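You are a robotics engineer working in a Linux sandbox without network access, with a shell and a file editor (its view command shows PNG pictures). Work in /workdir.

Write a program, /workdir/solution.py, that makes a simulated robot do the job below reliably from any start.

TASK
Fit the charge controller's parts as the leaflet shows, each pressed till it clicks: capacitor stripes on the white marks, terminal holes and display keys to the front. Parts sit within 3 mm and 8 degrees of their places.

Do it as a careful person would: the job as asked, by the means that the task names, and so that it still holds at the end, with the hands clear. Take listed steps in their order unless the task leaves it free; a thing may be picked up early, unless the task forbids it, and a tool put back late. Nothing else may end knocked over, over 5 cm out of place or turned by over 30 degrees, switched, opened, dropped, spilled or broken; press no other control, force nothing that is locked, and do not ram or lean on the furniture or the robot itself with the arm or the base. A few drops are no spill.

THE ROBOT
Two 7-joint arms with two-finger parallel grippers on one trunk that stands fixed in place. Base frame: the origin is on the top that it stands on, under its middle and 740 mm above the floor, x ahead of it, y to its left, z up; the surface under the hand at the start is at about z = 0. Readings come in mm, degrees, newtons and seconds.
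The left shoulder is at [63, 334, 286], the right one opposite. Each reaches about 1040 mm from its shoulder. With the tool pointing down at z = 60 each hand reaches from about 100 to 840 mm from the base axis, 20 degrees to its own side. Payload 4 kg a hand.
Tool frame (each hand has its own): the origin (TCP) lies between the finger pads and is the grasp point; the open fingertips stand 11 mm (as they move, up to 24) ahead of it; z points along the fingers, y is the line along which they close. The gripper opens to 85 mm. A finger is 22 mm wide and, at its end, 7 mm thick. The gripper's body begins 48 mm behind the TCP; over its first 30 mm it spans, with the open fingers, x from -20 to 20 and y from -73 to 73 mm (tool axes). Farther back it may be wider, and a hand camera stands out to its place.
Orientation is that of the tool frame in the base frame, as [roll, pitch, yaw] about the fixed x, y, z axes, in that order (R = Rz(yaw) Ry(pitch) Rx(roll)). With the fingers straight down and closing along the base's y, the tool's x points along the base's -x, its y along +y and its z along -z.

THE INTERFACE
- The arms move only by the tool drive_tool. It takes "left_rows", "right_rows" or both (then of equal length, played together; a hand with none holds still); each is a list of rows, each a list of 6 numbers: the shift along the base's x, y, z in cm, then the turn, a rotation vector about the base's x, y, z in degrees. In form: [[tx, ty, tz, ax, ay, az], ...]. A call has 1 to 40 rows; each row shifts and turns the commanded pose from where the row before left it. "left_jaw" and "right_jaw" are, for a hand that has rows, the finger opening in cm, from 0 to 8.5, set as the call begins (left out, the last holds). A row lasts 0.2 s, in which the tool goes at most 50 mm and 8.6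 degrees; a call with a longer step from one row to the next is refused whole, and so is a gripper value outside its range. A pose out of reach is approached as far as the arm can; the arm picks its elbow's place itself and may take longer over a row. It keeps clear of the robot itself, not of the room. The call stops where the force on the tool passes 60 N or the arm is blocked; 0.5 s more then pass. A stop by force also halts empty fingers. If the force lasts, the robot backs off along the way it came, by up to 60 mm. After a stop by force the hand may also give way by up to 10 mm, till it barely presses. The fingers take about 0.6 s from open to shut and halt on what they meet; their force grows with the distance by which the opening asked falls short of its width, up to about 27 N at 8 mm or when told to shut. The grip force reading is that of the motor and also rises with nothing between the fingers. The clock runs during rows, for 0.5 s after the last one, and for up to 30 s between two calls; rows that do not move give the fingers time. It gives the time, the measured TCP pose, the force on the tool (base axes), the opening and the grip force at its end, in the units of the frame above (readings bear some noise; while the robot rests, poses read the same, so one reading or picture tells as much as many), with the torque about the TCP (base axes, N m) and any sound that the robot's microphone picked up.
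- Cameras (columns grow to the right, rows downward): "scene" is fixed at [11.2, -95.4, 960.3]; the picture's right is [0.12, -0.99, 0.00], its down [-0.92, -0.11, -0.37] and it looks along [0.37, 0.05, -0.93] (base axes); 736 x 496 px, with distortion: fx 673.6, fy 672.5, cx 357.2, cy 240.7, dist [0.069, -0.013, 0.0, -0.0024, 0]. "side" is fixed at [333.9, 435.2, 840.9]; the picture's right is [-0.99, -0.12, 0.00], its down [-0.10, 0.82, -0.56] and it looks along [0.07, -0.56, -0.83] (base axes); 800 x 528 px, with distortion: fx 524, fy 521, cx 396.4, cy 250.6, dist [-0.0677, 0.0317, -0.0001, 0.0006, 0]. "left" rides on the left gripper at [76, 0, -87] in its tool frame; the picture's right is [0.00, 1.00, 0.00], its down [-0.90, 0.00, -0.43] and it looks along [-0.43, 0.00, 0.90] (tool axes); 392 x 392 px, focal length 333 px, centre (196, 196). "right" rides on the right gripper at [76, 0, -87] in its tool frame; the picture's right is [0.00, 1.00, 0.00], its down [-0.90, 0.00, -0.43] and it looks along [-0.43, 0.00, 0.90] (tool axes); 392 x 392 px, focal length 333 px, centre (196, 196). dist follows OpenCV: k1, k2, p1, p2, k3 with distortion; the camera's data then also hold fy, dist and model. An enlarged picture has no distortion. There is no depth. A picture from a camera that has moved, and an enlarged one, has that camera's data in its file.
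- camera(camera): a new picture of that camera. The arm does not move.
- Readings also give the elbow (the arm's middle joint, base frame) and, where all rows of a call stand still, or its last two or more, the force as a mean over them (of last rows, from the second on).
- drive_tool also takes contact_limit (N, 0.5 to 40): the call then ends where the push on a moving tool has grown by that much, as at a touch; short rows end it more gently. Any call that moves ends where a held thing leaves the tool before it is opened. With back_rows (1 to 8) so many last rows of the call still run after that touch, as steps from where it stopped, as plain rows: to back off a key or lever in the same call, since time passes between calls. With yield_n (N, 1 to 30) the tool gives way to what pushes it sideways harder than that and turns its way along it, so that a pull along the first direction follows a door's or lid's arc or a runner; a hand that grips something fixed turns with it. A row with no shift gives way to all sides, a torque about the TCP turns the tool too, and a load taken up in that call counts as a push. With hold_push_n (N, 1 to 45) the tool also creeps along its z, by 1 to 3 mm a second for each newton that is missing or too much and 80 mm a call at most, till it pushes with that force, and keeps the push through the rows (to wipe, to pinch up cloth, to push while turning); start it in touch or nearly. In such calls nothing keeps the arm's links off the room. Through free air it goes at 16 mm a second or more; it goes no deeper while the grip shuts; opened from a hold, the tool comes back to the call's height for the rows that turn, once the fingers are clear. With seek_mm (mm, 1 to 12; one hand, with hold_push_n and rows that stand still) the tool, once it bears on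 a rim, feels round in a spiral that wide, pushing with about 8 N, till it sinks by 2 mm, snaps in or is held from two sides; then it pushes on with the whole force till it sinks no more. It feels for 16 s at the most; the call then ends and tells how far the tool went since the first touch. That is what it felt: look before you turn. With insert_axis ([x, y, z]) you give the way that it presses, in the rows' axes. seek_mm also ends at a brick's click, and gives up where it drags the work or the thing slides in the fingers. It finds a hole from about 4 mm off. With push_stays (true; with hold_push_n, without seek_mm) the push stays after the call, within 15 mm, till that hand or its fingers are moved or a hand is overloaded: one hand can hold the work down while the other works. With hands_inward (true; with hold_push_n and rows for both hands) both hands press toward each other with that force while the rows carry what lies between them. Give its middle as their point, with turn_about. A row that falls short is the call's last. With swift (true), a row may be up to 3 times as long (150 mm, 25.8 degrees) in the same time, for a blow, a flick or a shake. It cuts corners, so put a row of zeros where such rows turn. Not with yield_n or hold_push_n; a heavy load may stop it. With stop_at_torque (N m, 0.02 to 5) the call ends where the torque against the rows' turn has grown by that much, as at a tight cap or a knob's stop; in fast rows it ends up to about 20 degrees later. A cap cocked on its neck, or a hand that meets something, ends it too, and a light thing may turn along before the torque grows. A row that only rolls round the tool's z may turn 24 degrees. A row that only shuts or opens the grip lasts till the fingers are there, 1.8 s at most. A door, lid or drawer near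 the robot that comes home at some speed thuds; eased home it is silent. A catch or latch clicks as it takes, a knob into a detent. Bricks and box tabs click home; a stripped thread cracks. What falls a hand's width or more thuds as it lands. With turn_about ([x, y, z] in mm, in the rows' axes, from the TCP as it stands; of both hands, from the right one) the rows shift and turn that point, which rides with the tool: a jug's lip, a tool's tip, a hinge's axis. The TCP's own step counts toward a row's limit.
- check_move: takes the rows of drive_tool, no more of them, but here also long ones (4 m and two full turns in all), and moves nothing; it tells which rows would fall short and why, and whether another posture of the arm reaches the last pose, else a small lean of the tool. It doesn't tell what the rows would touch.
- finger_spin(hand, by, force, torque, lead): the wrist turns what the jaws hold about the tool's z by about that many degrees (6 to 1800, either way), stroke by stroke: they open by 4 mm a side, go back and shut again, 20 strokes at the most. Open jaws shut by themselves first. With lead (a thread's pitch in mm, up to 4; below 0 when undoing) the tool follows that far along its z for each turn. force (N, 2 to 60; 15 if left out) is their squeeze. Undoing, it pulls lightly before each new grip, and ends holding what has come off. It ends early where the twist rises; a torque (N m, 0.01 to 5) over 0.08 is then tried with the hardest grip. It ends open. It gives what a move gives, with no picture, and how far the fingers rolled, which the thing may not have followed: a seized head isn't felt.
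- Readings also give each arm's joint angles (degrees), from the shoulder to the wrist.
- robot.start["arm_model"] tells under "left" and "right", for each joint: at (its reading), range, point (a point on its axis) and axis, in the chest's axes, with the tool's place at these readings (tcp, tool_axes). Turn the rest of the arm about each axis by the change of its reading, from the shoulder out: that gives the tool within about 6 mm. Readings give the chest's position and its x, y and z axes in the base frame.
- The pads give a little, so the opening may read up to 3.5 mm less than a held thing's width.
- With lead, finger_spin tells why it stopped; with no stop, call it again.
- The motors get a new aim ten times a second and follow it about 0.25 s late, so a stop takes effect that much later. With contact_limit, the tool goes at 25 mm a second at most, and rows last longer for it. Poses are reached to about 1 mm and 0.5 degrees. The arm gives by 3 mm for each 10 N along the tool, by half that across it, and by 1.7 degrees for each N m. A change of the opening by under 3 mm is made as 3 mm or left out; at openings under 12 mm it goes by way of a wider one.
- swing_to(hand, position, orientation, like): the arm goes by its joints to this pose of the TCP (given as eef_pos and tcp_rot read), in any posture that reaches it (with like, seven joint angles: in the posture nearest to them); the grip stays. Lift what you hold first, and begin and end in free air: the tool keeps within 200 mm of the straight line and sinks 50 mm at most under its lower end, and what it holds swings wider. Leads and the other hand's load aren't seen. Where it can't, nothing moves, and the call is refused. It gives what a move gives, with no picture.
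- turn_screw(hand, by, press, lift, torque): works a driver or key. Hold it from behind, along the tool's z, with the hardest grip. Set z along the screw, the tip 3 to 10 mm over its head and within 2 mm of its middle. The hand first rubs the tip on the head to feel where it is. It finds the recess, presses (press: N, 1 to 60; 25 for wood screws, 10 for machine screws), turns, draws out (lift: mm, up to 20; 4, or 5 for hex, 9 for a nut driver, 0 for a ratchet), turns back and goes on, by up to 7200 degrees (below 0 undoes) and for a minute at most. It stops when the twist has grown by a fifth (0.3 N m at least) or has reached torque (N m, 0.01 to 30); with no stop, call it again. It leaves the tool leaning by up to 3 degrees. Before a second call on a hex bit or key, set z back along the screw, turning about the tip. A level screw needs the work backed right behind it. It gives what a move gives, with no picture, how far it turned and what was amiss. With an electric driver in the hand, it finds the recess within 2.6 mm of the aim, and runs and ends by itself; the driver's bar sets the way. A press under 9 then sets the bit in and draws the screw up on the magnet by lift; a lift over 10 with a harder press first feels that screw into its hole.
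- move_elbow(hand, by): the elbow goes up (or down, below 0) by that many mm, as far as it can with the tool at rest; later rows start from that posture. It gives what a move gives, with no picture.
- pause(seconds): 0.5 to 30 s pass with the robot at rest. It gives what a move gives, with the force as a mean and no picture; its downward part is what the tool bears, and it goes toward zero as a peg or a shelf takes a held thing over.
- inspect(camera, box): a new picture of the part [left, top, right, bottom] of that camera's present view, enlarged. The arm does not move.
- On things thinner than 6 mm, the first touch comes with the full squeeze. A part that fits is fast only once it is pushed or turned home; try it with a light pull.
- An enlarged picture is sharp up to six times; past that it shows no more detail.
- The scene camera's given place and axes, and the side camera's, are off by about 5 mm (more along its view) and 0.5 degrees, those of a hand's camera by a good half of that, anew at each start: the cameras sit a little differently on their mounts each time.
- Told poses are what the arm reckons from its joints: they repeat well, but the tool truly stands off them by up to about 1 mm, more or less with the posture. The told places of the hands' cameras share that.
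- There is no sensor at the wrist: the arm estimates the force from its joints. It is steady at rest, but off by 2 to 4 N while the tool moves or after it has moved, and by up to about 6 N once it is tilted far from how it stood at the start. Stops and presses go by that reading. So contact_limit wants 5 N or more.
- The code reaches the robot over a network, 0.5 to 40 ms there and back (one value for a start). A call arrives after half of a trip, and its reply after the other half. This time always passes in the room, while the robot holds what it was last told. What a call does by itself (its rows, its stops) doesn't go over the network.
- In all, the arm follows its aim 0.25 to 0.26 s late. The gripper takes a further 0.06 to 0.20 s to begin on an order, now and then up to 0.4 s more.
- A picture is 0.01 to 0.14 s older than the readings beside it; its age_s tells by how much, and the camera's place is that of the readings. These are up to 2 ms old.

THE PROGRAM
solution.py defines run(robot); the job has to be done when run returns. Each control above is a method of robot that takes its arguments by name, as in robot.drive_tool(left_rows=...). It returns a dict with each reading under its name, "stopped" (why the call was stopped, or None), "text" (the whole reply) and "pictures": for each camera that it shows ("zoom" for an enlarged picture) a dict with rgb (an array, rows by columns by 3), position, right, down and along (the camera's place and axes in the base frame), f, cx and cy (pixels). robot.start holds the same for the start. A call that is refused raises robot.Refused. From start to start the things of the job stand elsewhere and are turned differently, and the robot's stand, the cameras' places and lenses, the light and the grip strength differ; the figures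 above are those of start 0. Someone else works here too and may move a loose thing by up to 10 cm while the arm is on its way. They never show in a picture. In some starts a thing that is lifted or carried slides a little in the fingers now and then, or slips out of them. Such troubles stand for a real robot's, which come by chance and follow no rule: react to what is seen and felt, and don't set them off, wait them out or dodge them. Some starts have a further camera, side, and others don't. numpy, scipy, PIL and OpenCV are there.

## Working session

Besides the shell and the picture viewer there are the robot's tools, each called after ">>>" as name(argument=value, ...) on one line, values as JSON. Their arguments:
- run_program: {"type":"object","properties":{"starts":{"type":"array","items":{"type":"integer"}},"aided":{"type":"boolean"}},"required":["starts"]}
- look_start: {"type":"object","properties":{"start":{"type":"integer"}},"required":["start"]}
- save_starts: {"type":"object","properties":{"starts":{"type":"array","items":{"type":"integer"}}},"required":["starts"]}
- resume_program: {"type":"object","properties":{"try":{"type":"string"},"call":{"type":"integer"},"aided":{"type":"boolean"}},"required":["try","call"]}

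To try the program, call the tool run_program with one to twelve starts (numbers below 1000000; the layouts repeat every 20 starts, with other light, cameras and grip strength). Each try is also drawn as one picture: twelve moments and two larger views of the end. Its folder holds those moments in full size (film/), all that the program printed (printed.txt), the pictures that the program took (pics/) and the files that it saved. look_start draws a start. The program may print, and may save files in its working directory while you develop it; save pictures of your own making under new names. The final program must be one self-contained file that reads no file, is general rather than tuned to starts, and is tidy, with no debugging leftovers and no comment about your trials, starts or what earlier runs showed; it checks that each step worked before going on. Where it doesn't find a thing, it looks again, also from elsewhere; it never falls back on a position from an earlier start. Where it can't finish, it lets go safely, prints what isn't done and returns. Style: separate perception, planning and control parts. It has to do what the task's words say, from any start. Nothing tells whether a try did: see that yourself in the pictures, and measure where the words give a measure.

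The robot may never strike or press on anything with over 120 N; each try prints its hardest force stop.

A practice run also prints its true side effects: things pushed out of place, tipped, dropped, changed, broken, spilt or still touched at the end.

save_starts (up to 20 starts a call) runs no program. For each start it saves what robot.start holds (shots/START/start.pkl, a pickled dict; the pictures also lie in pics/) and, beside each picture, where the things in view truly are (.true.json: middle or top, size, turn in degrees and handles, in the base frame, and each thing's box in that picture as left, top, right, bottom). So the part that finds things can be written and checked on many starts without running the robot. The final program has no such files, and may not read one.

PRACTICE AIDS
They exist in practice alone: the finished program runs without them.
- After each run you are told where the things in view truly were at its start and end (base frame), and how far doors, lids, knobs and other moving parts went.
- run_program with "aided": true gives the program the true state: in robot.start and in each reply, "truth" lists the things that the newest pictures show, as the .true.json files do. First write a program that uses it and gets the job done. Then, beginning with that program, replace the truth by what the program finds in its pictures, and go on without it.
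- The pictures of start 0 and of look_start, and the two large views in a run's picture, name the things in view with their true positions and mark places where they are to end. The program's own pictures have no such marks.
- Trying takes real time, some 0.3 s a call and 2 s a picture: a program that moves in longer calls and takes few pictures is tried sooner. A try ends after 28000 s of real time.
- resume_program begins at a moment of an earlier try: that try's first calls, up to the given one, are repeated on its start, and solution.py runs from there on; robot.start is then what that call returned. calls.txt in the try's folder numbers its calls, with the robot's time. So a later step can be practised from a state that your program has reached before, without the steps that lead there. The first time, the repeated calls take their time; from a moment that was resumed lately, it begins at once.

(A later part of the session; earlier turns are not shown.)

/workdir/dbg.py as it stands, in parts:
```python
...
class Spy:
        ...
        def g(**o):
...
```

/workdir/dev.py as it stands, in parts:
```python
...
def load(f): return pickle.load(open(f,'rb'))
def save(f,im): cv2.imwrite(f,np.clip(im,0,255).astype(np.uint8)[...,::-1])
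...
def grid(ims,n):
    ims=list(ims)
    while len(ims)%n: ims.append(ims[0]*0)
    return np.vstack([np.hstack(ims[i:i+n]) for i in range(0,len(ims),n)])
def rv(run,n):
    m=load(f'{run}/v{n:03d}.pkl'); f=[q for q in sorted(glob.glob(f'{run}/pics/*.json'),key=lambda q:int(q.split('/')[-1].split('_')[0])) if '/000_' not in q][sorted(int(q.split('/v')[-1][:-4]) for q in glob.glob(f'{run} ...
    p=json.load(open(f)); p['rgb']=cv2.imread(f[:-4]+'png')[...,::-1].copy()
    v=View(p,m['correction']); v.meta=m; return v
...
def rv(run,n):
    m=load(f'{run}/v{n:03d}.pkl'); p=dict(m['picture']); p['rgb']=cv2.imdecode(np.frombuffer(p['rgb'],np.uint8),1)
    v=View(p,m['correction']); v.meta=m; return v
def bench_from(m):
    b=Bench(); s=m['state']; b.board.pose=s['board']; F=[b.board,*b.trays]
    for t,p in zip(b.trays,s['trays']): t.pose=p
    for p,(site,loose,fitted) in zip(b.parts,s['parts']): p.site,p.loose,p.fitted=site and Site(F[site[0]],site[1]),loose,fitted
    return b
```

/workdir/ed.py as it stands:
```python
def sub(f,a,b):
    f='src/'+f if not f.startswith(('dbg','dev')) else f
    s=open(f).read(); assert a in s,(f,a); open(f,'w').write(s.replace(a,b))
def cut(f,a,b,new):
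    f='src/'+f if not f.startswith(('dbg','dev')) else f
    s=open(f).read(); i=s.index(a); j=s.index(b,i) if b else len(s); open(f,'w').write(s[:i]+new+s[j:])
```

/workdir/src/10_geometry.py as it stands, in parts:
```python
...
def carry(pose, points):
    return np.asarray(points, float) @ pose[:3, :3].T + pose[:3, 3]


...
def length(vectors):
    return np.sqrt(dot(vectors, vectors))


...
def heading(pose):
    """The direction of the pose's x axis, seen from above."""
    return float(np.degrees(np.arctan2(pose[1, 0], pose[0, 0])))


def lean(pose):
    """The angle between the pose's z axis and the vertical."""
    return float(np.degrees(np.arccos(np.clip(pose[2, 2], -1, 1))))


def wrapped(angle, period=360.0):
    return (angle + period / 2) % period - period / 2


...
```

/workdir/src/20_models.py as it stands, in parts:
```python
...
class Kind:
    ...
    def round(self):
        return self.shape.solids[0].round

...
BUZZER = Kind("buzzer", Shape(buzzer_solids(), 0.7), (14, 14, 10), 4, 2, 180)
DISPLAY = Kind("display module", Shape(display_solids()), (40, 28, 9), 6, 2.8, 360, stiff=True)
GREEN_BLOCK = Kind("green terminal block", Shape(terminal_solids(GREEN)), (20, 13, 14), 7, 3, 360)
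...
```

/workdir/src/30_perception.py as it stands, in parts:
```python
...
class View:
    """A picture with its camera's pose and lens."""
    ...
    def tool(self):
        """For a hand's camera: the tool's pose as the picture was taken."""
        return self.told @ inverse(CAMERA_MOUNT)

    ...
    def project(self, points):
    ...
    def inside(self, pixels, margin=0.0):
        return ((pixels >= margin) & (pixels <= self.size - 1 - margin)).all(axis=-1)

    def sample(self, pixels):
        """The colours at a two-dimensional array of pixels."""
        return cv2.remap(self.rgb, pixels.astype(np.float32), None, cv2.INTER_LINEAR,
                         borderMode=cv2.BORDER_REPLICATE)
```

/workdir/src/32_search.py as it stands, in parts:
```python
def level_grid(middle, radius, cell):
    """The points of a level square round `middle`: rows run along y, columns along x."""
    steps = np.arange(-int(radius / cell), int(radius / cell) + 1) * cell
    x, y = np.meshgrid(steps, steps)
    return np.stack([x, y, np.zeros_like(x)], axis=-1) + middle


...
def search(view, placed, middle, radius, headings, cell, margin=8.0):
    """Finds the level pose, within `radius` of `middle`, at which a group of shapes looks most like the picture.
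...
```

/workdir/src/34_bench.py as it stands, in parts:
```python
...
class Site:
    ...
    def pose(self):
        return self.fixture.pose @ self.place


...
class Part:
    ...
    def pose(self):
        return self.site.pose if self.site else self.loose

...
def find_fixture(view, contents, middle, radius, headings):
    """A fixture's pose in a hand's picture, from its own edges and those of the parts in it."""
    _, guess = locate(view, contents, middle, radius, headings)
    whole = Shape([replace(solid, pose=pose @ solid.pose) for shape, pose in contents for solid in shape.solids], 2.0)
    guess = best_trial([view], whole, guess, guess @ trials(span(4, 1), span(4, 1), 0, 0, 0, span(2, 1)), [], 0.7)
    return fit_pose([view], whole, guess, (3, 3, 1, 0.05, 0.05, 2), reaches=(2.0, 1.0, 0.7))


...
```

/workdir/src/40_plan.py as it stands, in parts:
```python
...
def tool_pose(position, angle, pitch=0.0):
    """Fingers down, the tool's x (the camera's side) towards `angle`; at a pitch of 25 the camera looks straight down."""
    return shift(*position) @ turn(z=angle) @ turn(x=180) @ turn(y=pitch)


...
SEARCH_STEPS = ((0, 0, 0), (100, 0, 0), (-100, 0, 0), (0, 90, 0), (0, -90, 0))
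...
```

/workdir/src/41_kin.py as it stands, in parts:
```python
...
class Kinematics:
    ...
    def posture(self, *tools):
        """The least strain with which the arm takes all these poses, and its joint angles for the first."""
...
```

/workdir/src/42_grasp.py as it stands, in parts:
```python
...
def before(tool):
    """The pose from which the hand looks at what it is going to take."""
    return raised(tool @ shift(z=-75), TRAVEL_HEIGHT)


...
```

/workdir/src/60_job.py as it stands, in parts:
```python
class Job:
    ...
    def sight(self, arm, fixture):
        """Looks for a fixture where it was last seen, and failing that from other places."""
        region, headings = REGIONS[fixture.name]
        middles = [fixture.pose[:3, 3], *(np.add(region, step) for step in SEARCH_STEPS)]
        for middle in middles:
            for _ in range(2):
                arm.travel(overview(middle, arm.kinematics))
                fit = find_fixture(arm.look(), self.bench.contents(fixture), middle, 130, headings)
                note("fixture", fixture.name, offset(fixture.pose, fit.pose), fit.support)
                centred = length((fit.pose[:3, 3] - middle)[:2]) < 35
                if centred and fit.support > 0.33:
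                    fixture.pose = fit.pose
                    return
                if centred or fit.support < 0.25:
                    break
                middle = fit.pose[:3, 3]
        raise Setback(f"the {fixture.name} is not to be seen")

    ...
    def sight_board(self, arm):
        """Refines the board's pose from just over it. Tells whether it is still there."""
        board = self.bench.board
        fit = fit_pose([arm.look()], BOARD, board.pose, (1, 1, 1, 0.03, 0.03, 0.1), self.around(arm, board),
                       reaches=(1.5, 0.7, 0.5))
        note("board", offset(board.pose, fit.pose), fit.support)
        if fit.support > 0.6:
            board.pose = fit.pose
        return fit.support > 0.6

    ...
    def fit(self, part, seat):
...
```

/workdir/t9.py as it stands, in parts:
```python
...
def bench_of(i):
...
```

```bash
cd /workdir && cat > t16.py <<'E'
from dev import *
import re
def truth_of(m):
    t=m['truth']
    if isinstance(t,dict): t=sum([v for v in t.values() if isinstance(v,list)],[])
    return t or []
def centre_of(kind):
    c=kind.shape.corners; return (c.min(0)+c.max(0))/2
if __name__=='__main__':
  for run in sorted(glob.glob('runs/015_*')):
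    L=open(run+'/log.txt').read().split('\n'); prev=None
    for i,l in enumerate(L):
        if l.startswith('CUR'):
            n=int(re.search(r'#(\d+)',L[i+1]).group(1)); v=rv(run,n); m=v.meta; b=bench_from(m)
            side=m['camera']; p=b.parts[m['state']['load'][side]]; P=v.tool@m['held']
            c=carry(P,centre_of(p.kind))
            e=[e for e in truth_of(m) if e['name']==p.kind.name]
            if not e: continue
            e=min(e,key=lambda e:length(np.array(e['centre'])-c))
            d=np.array(e['centre'])-c; dy=wrapped(e['yaw']-heading(P),180)
            dt=v.tool[:3,:3].T@d
            if e['tilt']>1 or abs(dy)>2 or length(d)>2.2: print(run[-7:],n,p.kind.name,'d',d,'tool',dt,'dyaw %.0f'%dy,'tilt',e['tilt'],'pitch %.0f'%(180-lean(v.tool)),'op',m['opening'],L[i+2][:60])
E
python3 t16.py
```

```text
start27 252 menu knob d [-0.3  -1.79  1.63] tool [-2.17  0.16 -1.1 ] dyaw -0 tilt 0 pitch 15 op 16.7 hand [ 0.   -0.    0.2   0.    0.01 -0.  ] 0.91
start27 294 relay d [ 1.94  0.22 -1.59] tool [0.21 1.94 1.59] dyaw -0 tilt 0 pitch 0 op 12.9 hand [ 0.   -0.05  0.19  0.03  0.01  0.03] 0.74
start27 377 capacitor d [1.33 1.83 0.1 ] tool [-1.83 -1.34 -0.09] dyaw -0 tilt 1 pitch 0 op 18.0 hand [-0.    0.    1.5  -0.01  0.01 -0.  ] 0.51
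start27 415 capacitor d [1.02 0.91 0.61] tool [ 0.89  1.03 -0.62] dyaw -18 tilt 1 pitch 0 op 18.0 hand [ 0.   -0.    0.43  0.    0.01 -0.  ] 0.45
start27 439 capacitor d [ 1.36  0.51 -0.67] tool [0.5  1.37 0.67] dyaw -12 tilt 1 pitch 0 op 17.7 hand [ 0.   -0.01  0.14  0.01  0.01  0.  ] 0.48
start28 368 capacitor d [ 0.28 -2.39  1.19] tool [ 2.39 -0.29 -1.2 ] dyaw 0 tilt 0 pitch 0 op 17.9 hand [ 0.01 -0.01 -0.11  0.02 -0.02  0.  ] 0.67
start29 179 grey terminal block d [ 0.76  0.21 -0.24] tool [-0.21 -0.76  0.24] dyaw 0 tilt 3 pitch 0 op 13.1 hand [-0.    0.    1.22 -0.   -0.   -0.  ] 0.74
start30 305 heat sink d [ 1.19 -1.06  1.82] tool [-1.07  1.19 -1.81] dyaw -0 tilt 0 pitch 0 op 18.0 hand [ 0.01  0.    0.58 -0.    0.02 -0.  ] 0.97
start31 41 red fuse d [1.13 1.33 1.56] tool [ 0.69 -1.33 -1.8 ] dyaw -0 tilt 1 pitch 15 op 18.9 hand [-0.01 -0.    0.06 -0.01  0.    0.  ] 0.95
start31 63 yellow fuse d [-1.73  1.05  1.34] tool [-1.05  1.73 -1.33] dyaw 0 tilt 1 pitch 0 op 5.2 hand [-0.    0.    0.14 -0.   -0.    0.  ] 0.91
start31 92 buzzer d [ 0.56  1.88 -1.49] tool [2.28 0.04 0.93] dyaw -2 tilt 0 pitch 15 op 13.6 hand [ 0.    0.   -1.8   0.    0.01  0.  ] 0.97
start31 199 grey terminal block d [-2.24  0.18  0.61] tool [-0.18  2.24 -0.61] dyaw 0 tilt 0 pitch 0 op 13.3 hand [-0.   -0.    0.09 -0.    0.   -0.  ] 0.77
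start31 272 relay d [-2.18 -0.1   1.5 ] tool [ 0.1   2.18 -1.5 ] dyaw 0 tilt 0 pitch 0 op 12.9 hand [-0.   -0.   -0.05  0.    0.    0.01] 0.76
start31 344 ring choke d [ 0.14 -0.02 -2.32] tool [0.21 0.16 2.31] dyaw -0 tilt 0 pitch 6 op 9.1 hand [ 0.    0.01 -0.08 -0.   -0.   -0.  ] 0.86
start31 356 ring choke d [ 0.19  1.08 -2.23] tool [1.28 0.19 2.13] dyaw -0 tilt 0 pitch 5 op 9.1 hand [ 0.    0.   -0.04 -0.   -0.   -0.  ] 0.84
start31 399 heat sink d [0.83 2.19 0.79] tool [ 2.19  0.83 -0.79] dyaw -0 tilt 0 pitch 0 op 17.8 hand [-0.   -0.01  0.16  0.01 -0.   -0.  ] 0.97
start31 426 capacitor d [-2.29  0.6   1.11] tool [-0.62  2.29 -1.11] dyaw -0 tilt 0 pitch 0 op 17.8 hand [-0.   -0.03  0.13  0.02 -0.01 -0.  ] 0.57
start31 446 capacitor d [-1.63  0.    2.22] tool [ 0.    1.63 -2.21] dyaw -1 tilt 0 pitch 0 op 17.8 hand [ 0.   -0.01  0.11  0.02 -0.02  0.  ] 0.68
start31 452 capacitor d [-1.52 -0.32  2.  ] tool [ 0.32  1.52 -1.99] dyaw -1 tilt 0 pitch 0 op 17.8 hand [ 0.   -0.01  0.03  0.02 -0.01  0.  ] 0.66
start32 132 display module d [-3.63 -3.37 -1.23] tool [-3.36 -3.65  1.21] dyaw -0 tilt 5 pitch 0 op 19.2 hand [-0.   0.   2.2 -0.   0.  -0. ] 0.20
start32 140 display module d [-3.13 -4.2  -3.56] tool [-4.18 -3.12  3.59] dyaw -0 tilt 5 pitch 0 op 19.2 hand [-0.   -0.   -0.04  0.   -0.   -0.  ] 0.19
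start32 148 display module d [-3.48 -3.81 -2.97] tool [-3.77 -3.5   3.  ] dyaw -0 tilt 1 pitch 1 op 18.9 hand [ 0.    0.    1.45 -0.   -0.    0.  ] 0.20
start32 156 display module d [-4.25 -4.39 -4.95] tool [-4.33 -4.27  4.98] dyaw -0 tilt 1 pitch 1 op 18.9 hand [-0.  -0.  -0.1  0.  -0.  -0. ] 0.19
start32 164 display module d [-4.15 -4.2  -4.44] tool [-4.17 -4.18  4.45] dyaw -0 tilt 1 pitch 0 op 18.9 hand [ 0.   -0.    0.02 -0.   -0.    0.  ] 0.20
start32 172 display module d [-4.24 -3.61 -4.27] tool [-3.57 -4.23  4.3 ] dyaw -0 tilt 1 pitch 0 op 18.9 hand [ 0.    0.    0.06  0.   -0.   -0.  ] 0.25
start32 180 display module d [-4.34 -3.99 -4.77] tool [-3.96 -4.35  4.78] dyaw -0 tilt 1 pitch 0 op 18.9 hand [-0.01 -0.    0.16  0.   -0.02  0.  ] 0.25
start32 188 display module d [-4.42 -4.19 -4.95] tool [-4.18 -4.45  4.93] dyaw -0 tilt 1 pitch 0 op 18.9 hand [-0.  -0.  -0.1  0.  -0.  -0. ] 0.21
start33 309 heat sink d [0.78 1.33 1.88] tool [ 1.33  0.77 -1.88] dyaw 0 tilt 0 pitch 0 op 18.0 hand [-0.    0.02  0.11 -0.01  0.   -0.01] 0.95
start34 41 red fuse d [ 1.48 -0.86  1.91] tool [ 0.94  0.86 -2.23] dyaw -0 tilt 0 pitch 15 op 18.7 hand [-0.   -0.    0.14 -0.01  0.    0.  ] 0.93
start34 156 green terminal block d [ 1.61 -0.19 -1.63] tool [-0.19  1.61  1.63] dyaw 0 tilt 0 pitch 0 op 12.7 hand [ 0.   -0.    0.09  0.    0.    0.  ] 0.63
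start34 194 blue terminal block d [ 2.06  1.56 -1.9 ] tool [-1.18 -2.06  2.15] dyaw -0 tilt 1 pitch 10 op 12.7 hand [ 0.   0.  -0.4 -0.   0.   0. ] 0.68
start34 245 relay d [ 1.5   1.56 -0.86] tool [-1.37 -1.5   1.13] dyaw -0 tilt 0 pitch 10 op 12.7 hand [ 0.   -0.02  0.03  0.02  0.01  0.01] 0.87
start34 286 ring choke d [ 1.01 -2.89 -6.44] tool [-2.87  0.99  6.45] dyaw 1 tilt 0 pitch 0 op 9.1 hand [ 0.    0.   -1.75  0.   -0.   -0.  ] 0.67
start34 292 ring choke d [ 0.81 -2.73 -4.32] tool [-2.71  0.81  4.33] dyaw 0 tilt 0 pitch 0 op 9.1 hand [ 0.   -0.01  0.09  0.    0.    0.01] 0.70
start34 298 ring choke d [ 0.9  -2.96 -3.97] tool [-2.95  0.89  3.98] dyaw 1 tilt 1 pitch 0 op 9.1 hand [ 0.   -0.01  0.09  0.    0.    0.01] 0.79
start34 304 ring choke d [ 0.37 -2.74 -4.06] tool [-2.72  0.39  4.07] dyaw 0 tilt 1 pitch 0 op 9.1 hand [-0.   -0.    0.02 -0.    0.    0.  ] 0.80
start34 310 ring choke d [ 0.67 -3.22 -4.35] tool [-3.19  0.66  4.37] dyaw 0 tilt 0 pitch 0 op 9.1 hand [ 0.   -0.    0.03 -0.    0.    0.  ] 0.65
start34 316 ring choke d [ 0.1  -3.04 -4.25] tool [-3.02  0.09  4.26] dyaw 0 tilt 0 pitch 0 op 9.1 hand [-0.   -0.01 -0.03  0.   -0.    0.  ] 0.65
start34 322 ring choke d [ 0.79 -3.12 -4.33] tool [-3.1   0.82  4.34] dyaw 0 tilt 1 pitch 0 op 9.1 hand [-0.   -0.01  0.02  0.    0.    0.  ] 0.72
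start34 328 ring choke d [-0.03 -3.09 -4.91] tool [-3.06 -0.01  4.93] dyaw 0 tilt 1 pitch 0 op 9.1 hand [ 0.   -0.01 -0.07 -0.    0.    0.01] 0.80
start34 412 capacitor d [ 2.14  0.99 -0.38] tool [-0.98 -2.14  0.38] dyaw -0 tilt 0 pitch 0 op 17.9 hand [-0.   -0.03  0.19  0.02 -0.01 -0.  ] 0.59
start34 431 capacitor d [1.9  0.57 0.96] tool [ 0.56  1.9  -0.96] dyaw 20 tilt 0 pitch 0 op 17.9 hand [-0.    0.02  1.58 -0.03  0.    0.  ] 0.48
start34 437 capacitor d [ 1.88  0.9  -0.54] tool [0.89 1.88 0.54] dyaw 20 tilt 0 pitch 0 op 17.9 hand [ 0.    0.02  0.03 -0.02  0.    0.  ] 0.48
start34 443 capacitor d [2.28 0.36 0.03] tool [ 0.33  2.29 -0.02] dyaw 20 tilt 0 pitch 0 op 17.9 hand [ 0.    0.01  0.01 -0.02  0.    0.  ] 0.46
start34 449 capacitor d [ 2.1   0.45 -0.68] tool [0.43 2.11 0.68] dyaw 20 tilt 0 pitch 0 op 17.9 hand [ 0.    0.01 -0.   -0.01  0.    0.  ] 0.46
start34 455 capacitor d [ 1.6   0.34 -0.37] tool [0.33 1.6  0.37] dyaw 20 tilt 0 pitch 0 op 17.9 hand [ 0.    0.01 -0.   -0.01  0.    0.  ] 0.45
start34 461 capacitor d [ 1.57  0.69 -0.4 ] tool [0.68 1.57 0.4 ] dyaw 20 tilt 0 pitch 0 op 17.9 hand [ 0.    0.    0.   -0.01  0.    0.  ] 0.45
start34 467 capacitor d [ 1.41  0.41 -0.19] tool [0.41 1.41 0.2 ] dyaw 19 tilt 0 pitch 0 op 17.9 hand [ 0.    0.    0.08 -0.    0.01  0.  ] 0.44
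start34 473 capacitor d [ 1.32  0.48 -0.5 ] tool [0.48 1.32 0.5 ] dyaw 19 tilt 0 pitch 0 op 17.9 hand [ 0.    0.   -0.01 -0.    0.   -0.  ] 0.47
start35 237 menu knob d [-0.85 -0.98  2.1 ] tool [ 1.85 -0.72 -1.46] dyaw 1 tilt 0 pitch 25 op 16.8 hand [ 0.05  0.   -0.13 -0.    0.04 -0.  ] 0.81
_start5 63 yellow fuse d [-0.75  2.46 -0.51] tool [-2.41  0.76  0.71] dyaw 0 tilt 0 pitch 5 op 5.2 hand [-0.   -0.    0.06 -0.   -0.   -0.  ] 0.61
_start5 93 buzzer d [0.76 1.38 2.12] tool [ 0.93  0.38 -2.44] dyaw -0 tilt 0 pitch 15 op 14.0 hand [ 0.    0.01  0.08 -0.    0.01 -0.  ] 0.91
_start5 99 buzzer d [1.   1.34 1.61] tool [ 1.08  0.62 -1.95] dyaw -0 tilt 0 pitch 15 op 14.0 hand [ 0.    0.01 -0.02 -0.    0.01  0.  ] 0.88
_start5 218 blue terminal block d [-0.71  2.57 -0.62] tool [-2.32  0.71  1.27] dyaw -0 tilt 0 pitch 15 op 12.8 hand [-0.   -0.01  0.04  0.   -0.   -0.  ] 0.76
_start5 490 capacitor d [ 1.06  0.43 -2.04] tool [0.43 1.06 2.04] dyaw -1 tilt 0 pitch 0 op 18.0 hand [-0.    0.07 -2.37 -0.03  0.   -0.03] 0.74
```

```bash
cd /workdir && for s in 5 29 30 32; do echo "## $s"; grep -B5 -A3 "slipped" runs/015_start$s/log.txt | cut -c1-330; done
```

```text
## 5
at [-0.1  -0.02 -0.25 -0.   -0.    0.1 ] 0.86
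   #447 770.5 l [371.7, 196.2, 46.5] [179.8, 0.1, 88.6] F[1.9, 1.7, 0.2] op 18.0/30.0 E246.0 {'left_jaw': 0.0}  
   #448 771.6 l [371.8, 196.3, 54.5] [179.8, 0.1, 88.6] F[1.4, 0.0, -0.2] op 18.0/29.8 E249.0   
   #449 772.8 l [371.2, 196.4, 125.5] [179.8, 0.2, 88.6] F[2.5, 2.8, -0.5] op 18.0/30.3 E273.9   
   #450 775.4 l [380.1, 171.9, 126.0] [179.9, 0.0, 65.5] F[1.1, 1.6, -0.2] op 0.0/24.9 E265.2 SWING to [377.5 -13.1 125.4] like [48. 34.  0. 96.  0. 50. 42.] got [ 27.  22.   1. 119.  -0.  40. -91.] E[201.1, 265.2, 677.0] stopped (left hand): the held thing left the tool; the commanded pose is now the measured one 
TROUBLE it slipped out of the fingers
   #451 777.1 l [380.2, 172.0, 126.0] [179.9, 0.0, 65.5] F[1.2, 1.4, -0.3] op 85.2/0.1 E265.2 {'left_jaw': 8.5}  
   #452 788.0 l [379.8, 201.3, 204.7] [179.8, -25.0, -90.0] F[1.6, 0.0, 0.2] op 85.2/0.1 E338.0 SWING to [380.1 201.7 204.4] like [  1.  12.   0. 120. -32.  52. 111.] got [ -2.  12.  -1. 120. -32.  52. 111.] E[147.9, 338.0, 697.2]  
   #453 camera left aim-cam [-0.66  0.29  0.08 -0.1  -0.01 -0.02] bias [ 0.19 -1.04 -0.42]
## 29
   #55 121.3 l [327.8, 202.3, 39.2] [-179.9, 0.0, -85.2] F[0.6, -0.4, -0.1] op 17.3/0.1 E248.1 {'contact_limit': 8}  
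   #56 inspect left aim-cam [-0.18  0.01 -0.08  0.02 -0.05 -0.13] bias [-0.48  0.67 -0.48]
at [-0.15 -0.05 -0.36  0.    0.    0.16] 0.94
   #57 122.9 l [327.9, 202.2, 39.2] [-179.9, 0.0, -85.2] F[0.4, -0.3, -0.3] op 5.1/23.2 E248.1 {'left_jaw': 0.0}  
   #58 124.3 l [328.1, 202.0, 49.3] [-179.9, 0.0, -85.2] F[0.8, 0.4, -1.5] op 0.0/20.1 E253.2  stopped in row 3 (left hand): the held thing left the tool; the commanded pose is now the measured one 
TROUBLE it slipped out of the fingers
   #59 126.0 l [328.1, 202.0, 49.2] [-179.9, 0.0, -85.2] F[0.7, 0.5, -1.7] op 85.1/0.0 E253.2 {'left_jaw': 8.5}  
   #60 127.1 l [328.3, 202.3, 125.7] [-179.8, -0.1, -85.2] F[0.3, -0.2, -0.8] op 85.1/0.1 E290.1   
   #61 130.8 l [328.1, 231.9, 204.7] [-179.9, -25.0, -89.9] F[-1.4, -1.0, -1.5] op 85.1/0.0 E340.9 SWING to [328.1 231.8 204.5] like [ -6.   6.   0. 128. -32.  53. 117.] got [ -8.   6.  -0. 128. -32.  53. 118.] E[103.0, 340.9, 704.1]  
--
at [-0.49 -0.09 -0.85  0.   -0.   -0.02] 0.95
   #212 418.1 r [284.0, -373.0, 41.1] [-180.0, 10.2, -77.4] F[-0.2, 0.8, -0.7] op 16.7/26.5 E-424.9 {'right_jaw': 0.0}  
   #213 419.5 r [284.0, -373.1, 54.1] [-180.0, 10.2, -77.4] F[-0.2, 2.4, -0.8] op 16.7/25.5 E-414.2   
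   #214 420.6 r [284.0, -373.2, 126.4] [-180.0, 10.2, -77.4] F[-0.2, 0.1, -0.5] op 16.7/25.7 E-367.1   
   #215 423.3 r [310.1, -280.4, 124.4] [-179.9, 10.1, -1.2] F[0.0, 2.5, 0.7] op 0.0/20.6 E-315.0 SWING to [ 293.8 -139.2  126.4] like [ 47.  21.  -0. 121.  10.  46.  35.] got [  9.  18.   0. 127.  -3.  45.  -8.] E[187.0, -315.0, 687.1] stopped (right hand): the held thing left the tool; the commanded pose is now the measured one
TROUBLE it slipped out of the fingers
   #216 425.0 r [310.0, -281.3, 124.8] [-179.9, 10.1, -1.5] F[0.1, 2.4, -0.5] op 85.1/0.2 E-316.0 {'right_jaw': 8.5}  
   #217 432.4 r [310.5, -250.7, 205.5] [179.9, -24.9, -89.7] F[-1.8, 0.8, -1.1] op 85.1/0.1 E-273.2 SWING to [ 310.1 -250.6  205.4] like [  41.   13.   -0.  119.   20.   66. -142.] got [  41.   13.    2.  119.   20.   66. -141.] E[133.0, -273.2, 696.2]  
   #218 camera right aim-cam [-0.44 -0.23 -0.07 -0.01 -0.04 -0.1 ] bias [ 0.46  0.85 -1.35]
## 30
at [ 0.31  0.2  -0.63  0.   -0.   -0.05] 0.92
   #35 95.0 r [307.8, -314.7, 40.4] [-179.9, 4.9, 79.7] F[1.1, 1.3, 0.2] op 5.3/31.9 E-295.1 {'right_jaw': 0.0}  
   #36 96.1 r [307.7, -314.7, 49.4] [-179.8, 4.9, 79.7] F[0.6, -0.1, -1.1] op 5.3/31.4 E-299.9   
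   #37 97.2 r [307.7, -314.5, 126.4] [-179.8, 4.9, 79.7] F[-0.5, -0.5, -1.2] op 5.3/31.3 E-324.0   
   #38 99.8 r [297.1, -68.5, 127.0] [180.0, 4.9, 89.8] F[-1.0, 0.5, -1.1] op 0.0/24.3 E-208.0 SWING to [294.9 -63.9 126.3] like [ 52.  24.   0. 115.   4.  45.  35.] got [ 49.  23.  -2. 116.   5.  45.  35.] E[173.9, -208.0, 672.0] stopped (right hand): the held thing left the tool; the commanded pose is now the measured one 
TROUBLE it slipped out of the fingers
   #39 102.0 r [297.8, -68.7, 127.0] [180.0, 4.9, 89.8] F[-0.7, 0.6, -1.4] op 85.2/0.0 E-208.0 {'right_jaw': 8.5}  
   #40 111.6 r [297.4, -39.1, 204.7] [179.9, -24.8, -90.0] F[0.2, 0.3, -1.1] op 85.2/0.1 E-112.2 SWING to [297.1 -38.7 205.4] like [  77.   33.   26.   89.    1.   80. -143.] got [  77.   32.   26.   91.    1.   80. -143.] E[116.1, -112.2, 642.1]  
   #41 camera right aim-cam [-0.7  -0.42  0.26 -0.    0.07 -0.03] bias [-0.39  0.55 -1.35]
## 32
at [-0.09 -0.   -0.06 -0.    0.    0.49] 0.68
   #226 377.0 l [400.9, 205.1, 39.6] [-180.0, -0.1, -75.9] F[0.3, -0.2, -0.6] op 13.3/37.3 E259.9 {'left_jaw': 0.0}  
   #227 378.1 l [400.3, 205.4, 50.8] [-180.0, -0.2, -75.9] F[2.4, -0.6, -1.2] op 13.3/37.8 E264.0   
   #228 379.2 l [401.0, 205.2, 126.1] [-180.0, -0.1, -75.9] F[0.9, -2.4, -1.8] op 13.3/37.0 E286.9   
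   #229 381.3 l [330.9, 35.9, 125.7] [180.0, 0.1, -86.4] F[2.8, -1.5, -0.7] op 0.0/30.3 E200.9 SWING to [295.2  -6.2 125.6] like [ 55.  27.   0. 108.  -0.  44.  34.] got [ 46.  26.  -2. 111.   1.  43.  38.] E[192.7, 200.9, 664.0] stopped (left hand): the held thing left the tool; the commanded pose is now the measured one 
TROUBLE it slipped out of the fingers
   #230 383.0 l [331.9, 36.8, 125.5] [180.0, 0.1, -86.4] F[3.0, -0.8, -1.2] op 84.9/0.0 E202.0 {'left_jaw': 8.5}  
   #231 386.3 l [331.1, 65.8, 204.6] [-179.9, -24.8, -90.2] F[1.6, -3.4, -1.5] op 84.9/0.1 E304.0 SWING to [330.9  65.7 204.6] like [ 27.  10.  -0. 123. -35.  40.  89.] got [ 25.  10.  -1. 123. -35.  41.  90.] E[128.0, 304.0, 699.9]  
   #232 camera left aim-cam [-0.32  0.35  0.15 -0.04  0.04  0.07] bias [-0.91  0.71 -0.6 ]
```

```bash
cd /workdir && cat > t17.py <<'E'
from dev import *
ims=[]
for run,ns in (('runs/015_start5',(453,455)),('runs/015_start29',(218,220)),('runs/015_start30',(41,43)),('runs/015_start32',(232,234))):
    for n in ns:
        try: ims.append(rv(run,n).rgb)
        except Exception as e: print(run,n,e)
save('pics/a.png',grid(ims,4))
E
python3 t17.py
```

```text
(no output)
```

View /workdir/pics/a.png

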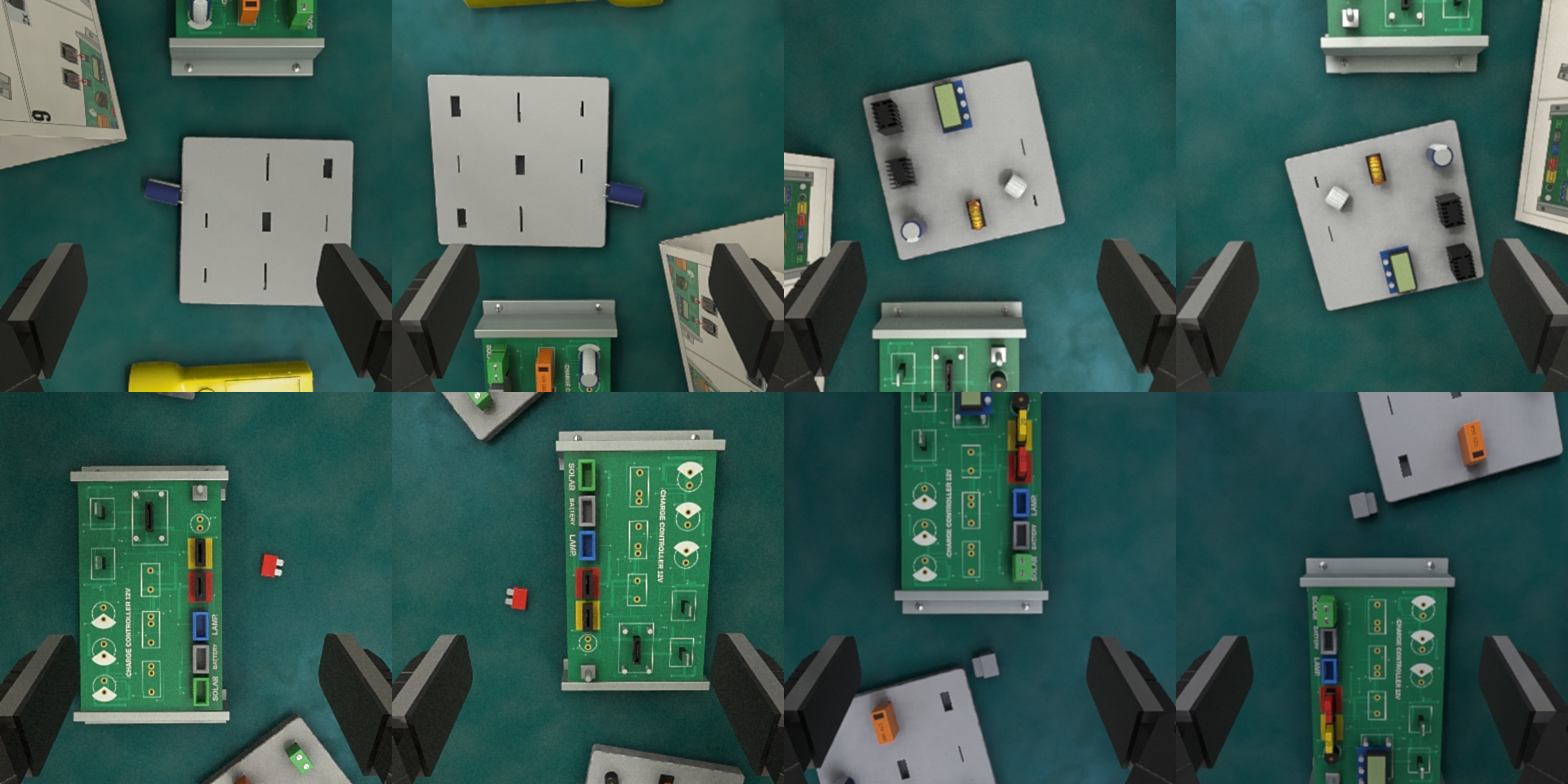

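```bash
cd /workdir && cat t9.py && cat > e1.py <<'E'
from ed import *
sub('20_models.py','(40, 28, 9), 6, 2.8,','(40, 19, 9), 6, 3.5,')
sub('60_job.py','''        middles = [fixture.pose[:3, 3], *(np.add(region, step) for step in SEARCH_STEPS)]''','''        middles = [np.r_[fixture.pose[:2, 3], region[2]], *(np.add(region, step) for step in SEARCH_STEPS)]''')
sub('60_job.py','''                middle = fit.pose[:3, 3]''','''                middle = np.r_[fit.pose[:2, 3], region[2]]''')
sub('34_bench.py','(3, 3, 1, 0.05, 0.05, 2), reaches=(2.0, 1.0, 0.7))','(3, 3, 0.1, 0.05, 0.05, 2), reaches=(2.0, 1.0, 0.7))')
sub('60_job.py','''        if fit.support > 0.6:
            board.pose = fit.pose
        return fit.support > 0.6''','''        if fit.support > 0.45:
            board.pose = fit.pose
        return fit.support > 0.45''')
E
python3 e1.py; grep -h "^board" runs/015_*/log.txt | awk '{print $NF}' | sort -n | awk '{a[NR]=$1} END{print a[1],a[5],a[int(NR/10)],a[int(NR/2)],a[NR]}'
cat > t18.py <<'E'
from dev import *
ims=[]
for i in (0,1,3,6,8,11,14,17,19):
    s=load(f'shots/{i}/start.pkl'); ims.append(cv2.resize(np.asarray(s['pictures']['scene']['rgb']),None,fx=.7,fy=.7,interpolation=cv2.INTER_AREA))
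h=min(i.shape[0] for i in ims); w=min(i.shape[1] for i in ims)
save('pics/a.png',grid([cv2.resize(i,(w,h)) for i in ims],3))
E
python3 t18.py
```

```text
exec(open('dev.py').read())
import time
def bench_of(i):
    t=json.load(open(f'shots/{i}/pics/000_scene.true.json'))['things']
    for c in('side','left','right'):
        try: t+= json.load(open(f'shots/{i}/pics/000_{c}.true.json'))['things']
        except Exception: pass
    b=Bench(); b.board.pose=shift(336.5,-58,30)@turn(z=-90); d={x['name']:x for x in t}
    g=d['grey terminal block']; b.trays[0].pose=shift(*g['centre'][:2],12)@turn(z=g['yaw'])
    g=d['red fuse']; b.trays[1].pose=shift(*g['centre'][:2],12)@turn(z=g['yaw'])@shift(y=55)
    s=load(f'shots/{i}/start.pkl')
    return b,{side:Kinematics(s['arm_model'][side],np.array(s['chest position'])) for side in REST}
0.07 0.22 0.59 0.86 0.98
```

View /workdir/pics/a.png

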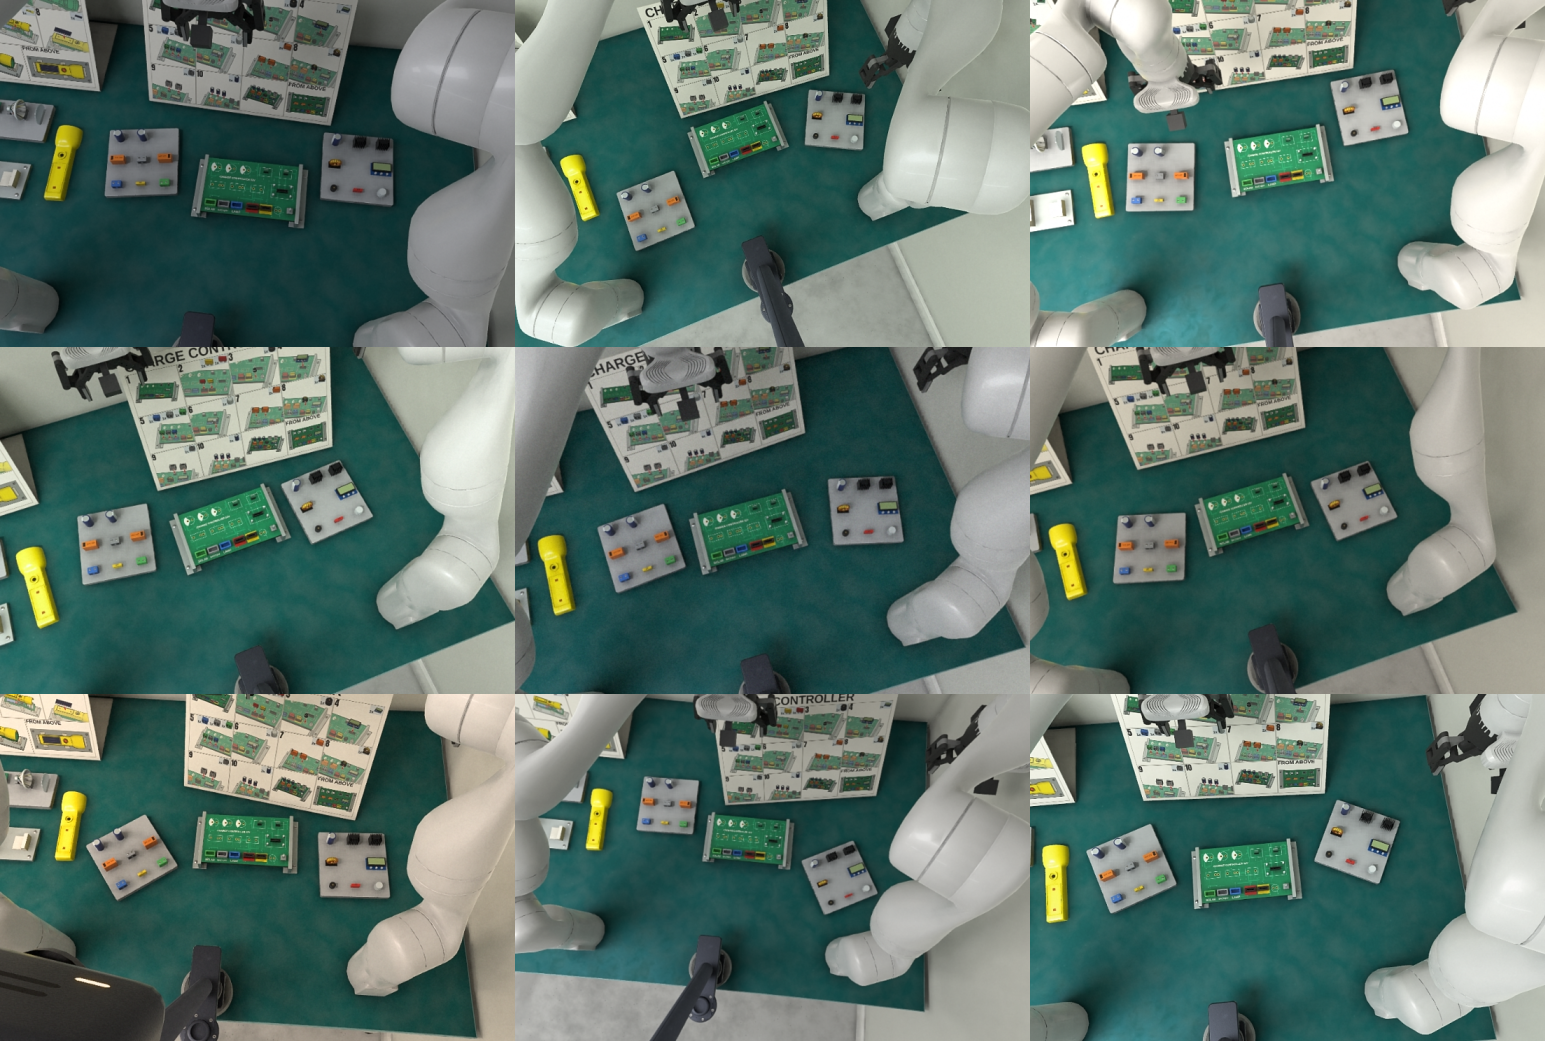

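```bash
cd /workdir && cat > t19.py <<'E'
exec(open('t9.py').read())
b,K=bench_of(0); k=K['left']; print(k.ranges.tolist(),k.upper,k.fore,k.hand,k.shoulder)
for pitch in (60,70,-30):
  print('pitch',pitch,'headings',list(range(0,360,45)))
  for x in (150,210,330):
    row=''
    for y in (-300,-150,0,150):
        for a in range(0,360,45):
            t=tool_pose((x,y,25),a,pitch); s={n:k.posture(before(t),t)[0] for n,k in K.items()}; n=min(s,key=s.get)
            row+=' .' if s[n]>30 else (' '+(n[0].upper() if s[n]<8 else n[0]))
        row+=' |'
    print(x,row)
print('at seats')
for pitch in (60,45,30,-20,-30):
    row=''
    for y in (-130,-60,20):
        for a in range(0,360,90):
            t=tool_pose((300,y,60),a,pitch); s={n:k.posture(before(t),t)[0] for n,k in K.items()}
            row+=' '+''.join('.' if v>30 else (n[0].upper() if v<8 else n[0]) for n,v in s.items())
        row+=' |'
    print(pitch,row)
E
python3 t19.py; grep -l "^board.* 0\.[0-3][0-9]$" runs/015_*/log.txt; grep -h -B2 "^board.* 0\.[0-3][0-9]$" runs/015_*/log.txt | cut -c1-150 | head -20
```

```text
[[-175.0, 175.0], [-126.0, 126.0], [-175.0, 175.0], [2.0, 145.0], [-175.0, 175.0], [-117.0, 117.0], [-175.0, 175.0]] 420.8089564031736 314.39329628564485 309.5001766748802 [ 60.08 335.26 285.6 ]
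pitch 60 headings [0, 45, 90, 135, 180, 225, 270, 315]
150  L . . . R L L L | L . . R L R R L | R L . r R l . R | R R L L R L . . |
210  L . . . R L L L | L . . . L L R L | R L . r R l . R | R R L R R . . . |
330  L . . . . L L L | L . . . . L L R | . L R R . L L R | R L R R . . . . |
pitch 70 headings [0, 45, 90, 135, 180, 225, 270, 315]
150  L . . . R L L L | L . . R L R R L | R L . . R . . R | R R L L R L . . |
210  L . . . R L L L | L . . . R L R L | R L . r R l . R | R R L R L . . . |
330  L . . . . L L L | L . . . . L L R | . L . R . L . R | R L R R . . . . |
pitch -30 headings [0, 45, 90, 135, 180, 225, 270, 315]
150  L L L L L . . . | R R R R L L L L | L R R R R L L L | L R R R R L L L |
210  R R L L L . . R | R R R R L L . L | L R R R R L L L | L R . R R L L L |
330  R R R L L . . R | R R R R L L . R | L R R R R L L L | L L . R R L L L |
at seats
60  L. .. .R LR | LR .. .R .. | .R .. .. .. |
45  L. .. LR LR | LR .. LR LR | LR LR LR .. |
30  L. .. LR LR | LR LR LR LR | LR LR LR LR |
-20  LR LR L. LR | LR LR LR LR | LR LR LR LR |
-30  LR LR L. .. | LR LR LR LR | LR LR LR LR |
runs/015_start27/log.txt
runs/015_start31/log.txt
   #460 816.3 r [375.5, -44.6, 79.0] [-179.9, 0.1, 90.0] F[-0.3, -2.3, 1.0] op 18.0/27.2 E-181.0   
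   #461 camera right aim-cam [-0.11  0.05  0.01  0.08  0.03  0.1 ] bias [-0.35  0.7  -1.35]
board [-0.09  1.03 -0.98  0.    0.    0.05] 0.37
--
   #84 169.0 r [297.1, -114.7, 71.7] [180.0, 14.8, 74.9] F[-0.4, -0.9, 0.7] op 14.0/25.8 E-164.9   
   #85 camera right aim-cam [ 0.3   0.11 -0.24 -0.07  0.06  0.04] bias [ 0.41 -0.74 -1.75]
board [ 1.35  0.25  0.21  0.    0.   -0.06] 0.27
--
   #171 312.4 l [293.8, 18.4, 85.6] [-179.9, 0.2, -90.0] F[1.1, 1.0, 1.3] op 13.3/25.5 E166.9   
   #172 camera left aim-cam [-0.28  0.11 -0.31  0.03  0.04 -0.02] bias [ 1.23 -0.36 -0.57]
board [ 0.55 -0.16  1.46  0.    0.    0.04] 0.07
--
   #238 415.6 r [298.6, -143.5, 87.0] [179.9, 15.3, -30.0] F[-1.2, 0.4, 0.9] op 16.8/26.0 E-258.1   
   #239 camera right aim-cam [-0.54  0.09  0.01  0.01  0.07 -0.01] bias [ 0.4  -0.97 -1.61]
board [ 1.53  0.58  0.28 -0.01  0.   -0.11] 0.29
--
   #264 455.1 l [335.5, 12.0, 74.1] [179.9, 0.0, -90.3] F[0.1, -0.2, -0.5] op 13.3/25.5 E156.9   
   #265 camera left aim-cam [-0.37  0.18  0.15  0.03  0.06 -0.06] bias [ 1.11 -0.54 -0.57]
board [-0.99  0.51 -0.52 -0.   -0.    0.05] 0.22
--
```

```bash
cd /workdir && cat > src/35_ground.py <<'E'


def disc(radius):
    return cv2.getStructuringElement(cv2.MORPH_ELLIPSE, (2 * int(radius) + 1,) * 2)


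def is_table(colours):
    """Which colours have the hue of the table, in light or in shade."""
    red, green, blue = np.moveaxis(colours + 3, -1, 0)
    return (red < 0.3 * (green + blue)) & (np.abs(np.log(blue / green)) < 0.3) & (green > 15)


class Ground:
    """Where the pictures have shown bare table. Anything else that isn't part of the job is in the way."""

    CELL, LOW, TALL = 5, 55.0, 500.0

    def __init__(self):
        self.grid = level_grid((400, 0, 0), 800, self.CELL)
        self.bare = np.zeros(self.grid.shape[:2], bool)

    def note(self, view):
        pixels = view.project(self.grid)
        self.bare |= view.inside(pixels) & is_table(view.sample(pixels))

    def heights(self, fixtures):
        """For each cell, how high a strange thing may stand there: low if table lies all round it."""
        free = cv2.morphologyEx(self.bare.astype(np.uint8), cv2.MORPH_OPEN, disc(2))
        for fixture in fixtures:
            corners = (carry(fixture.pose, fixture.shape.corners) - self.grid[0, 0])[:, :2] / self.CELL
            hull = cv2.convexHull(np.round(corners).astype(np.int32))
            cv2.fillConvexPoly(free, hull, 1)
            cv2.polylines(free, [hull], True, 1, 7)
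        _, islands, sizes, _ = cv2.connectedComponentsWithStats(1 - free)
        areas = sizes[islands, cv2.CC_STAT_AREA] * self.CELL ** 2
        return np.select([(free > 0) | (areas < 1600), areas < 15000], [0.0, self.LOW], self.TALL).astype(np.float32)
E
cat > t20.py <<'E'
from dev import *
ims=[]
for s in (5,27,28,29,30,31,32,33):
    run=f'runs/015_start{s}'; g=Ground()
    p=json.load(open(run+'/pics/000_scene.json')); p['rgb']=cv2.imread(run+'/pics/000_scene.png')[...,::-1].copy(); g.note(View(p))
    for f in sorted(glob.glob(run+'/v*.pkl')):
        n=int(f[-7:-4])
        if n>28: break
        v=rv(run,n); g.note(v)
    b=bench_from(v.meta); h=g.heights([b.board,*b.trays])
    im=np.stack([h>0,h>100,g.bare],-1)*200.; im=im[40:280,70:230].transpose(1,0,2)[::-1,::-1]; ims.append(cv2.resize(im,None,fx=1.6,fy=1.6,interpolation=0))
save('pics/a.png',grid(ims,4))
E
python3 t20.py
```

```text
(no output)
```

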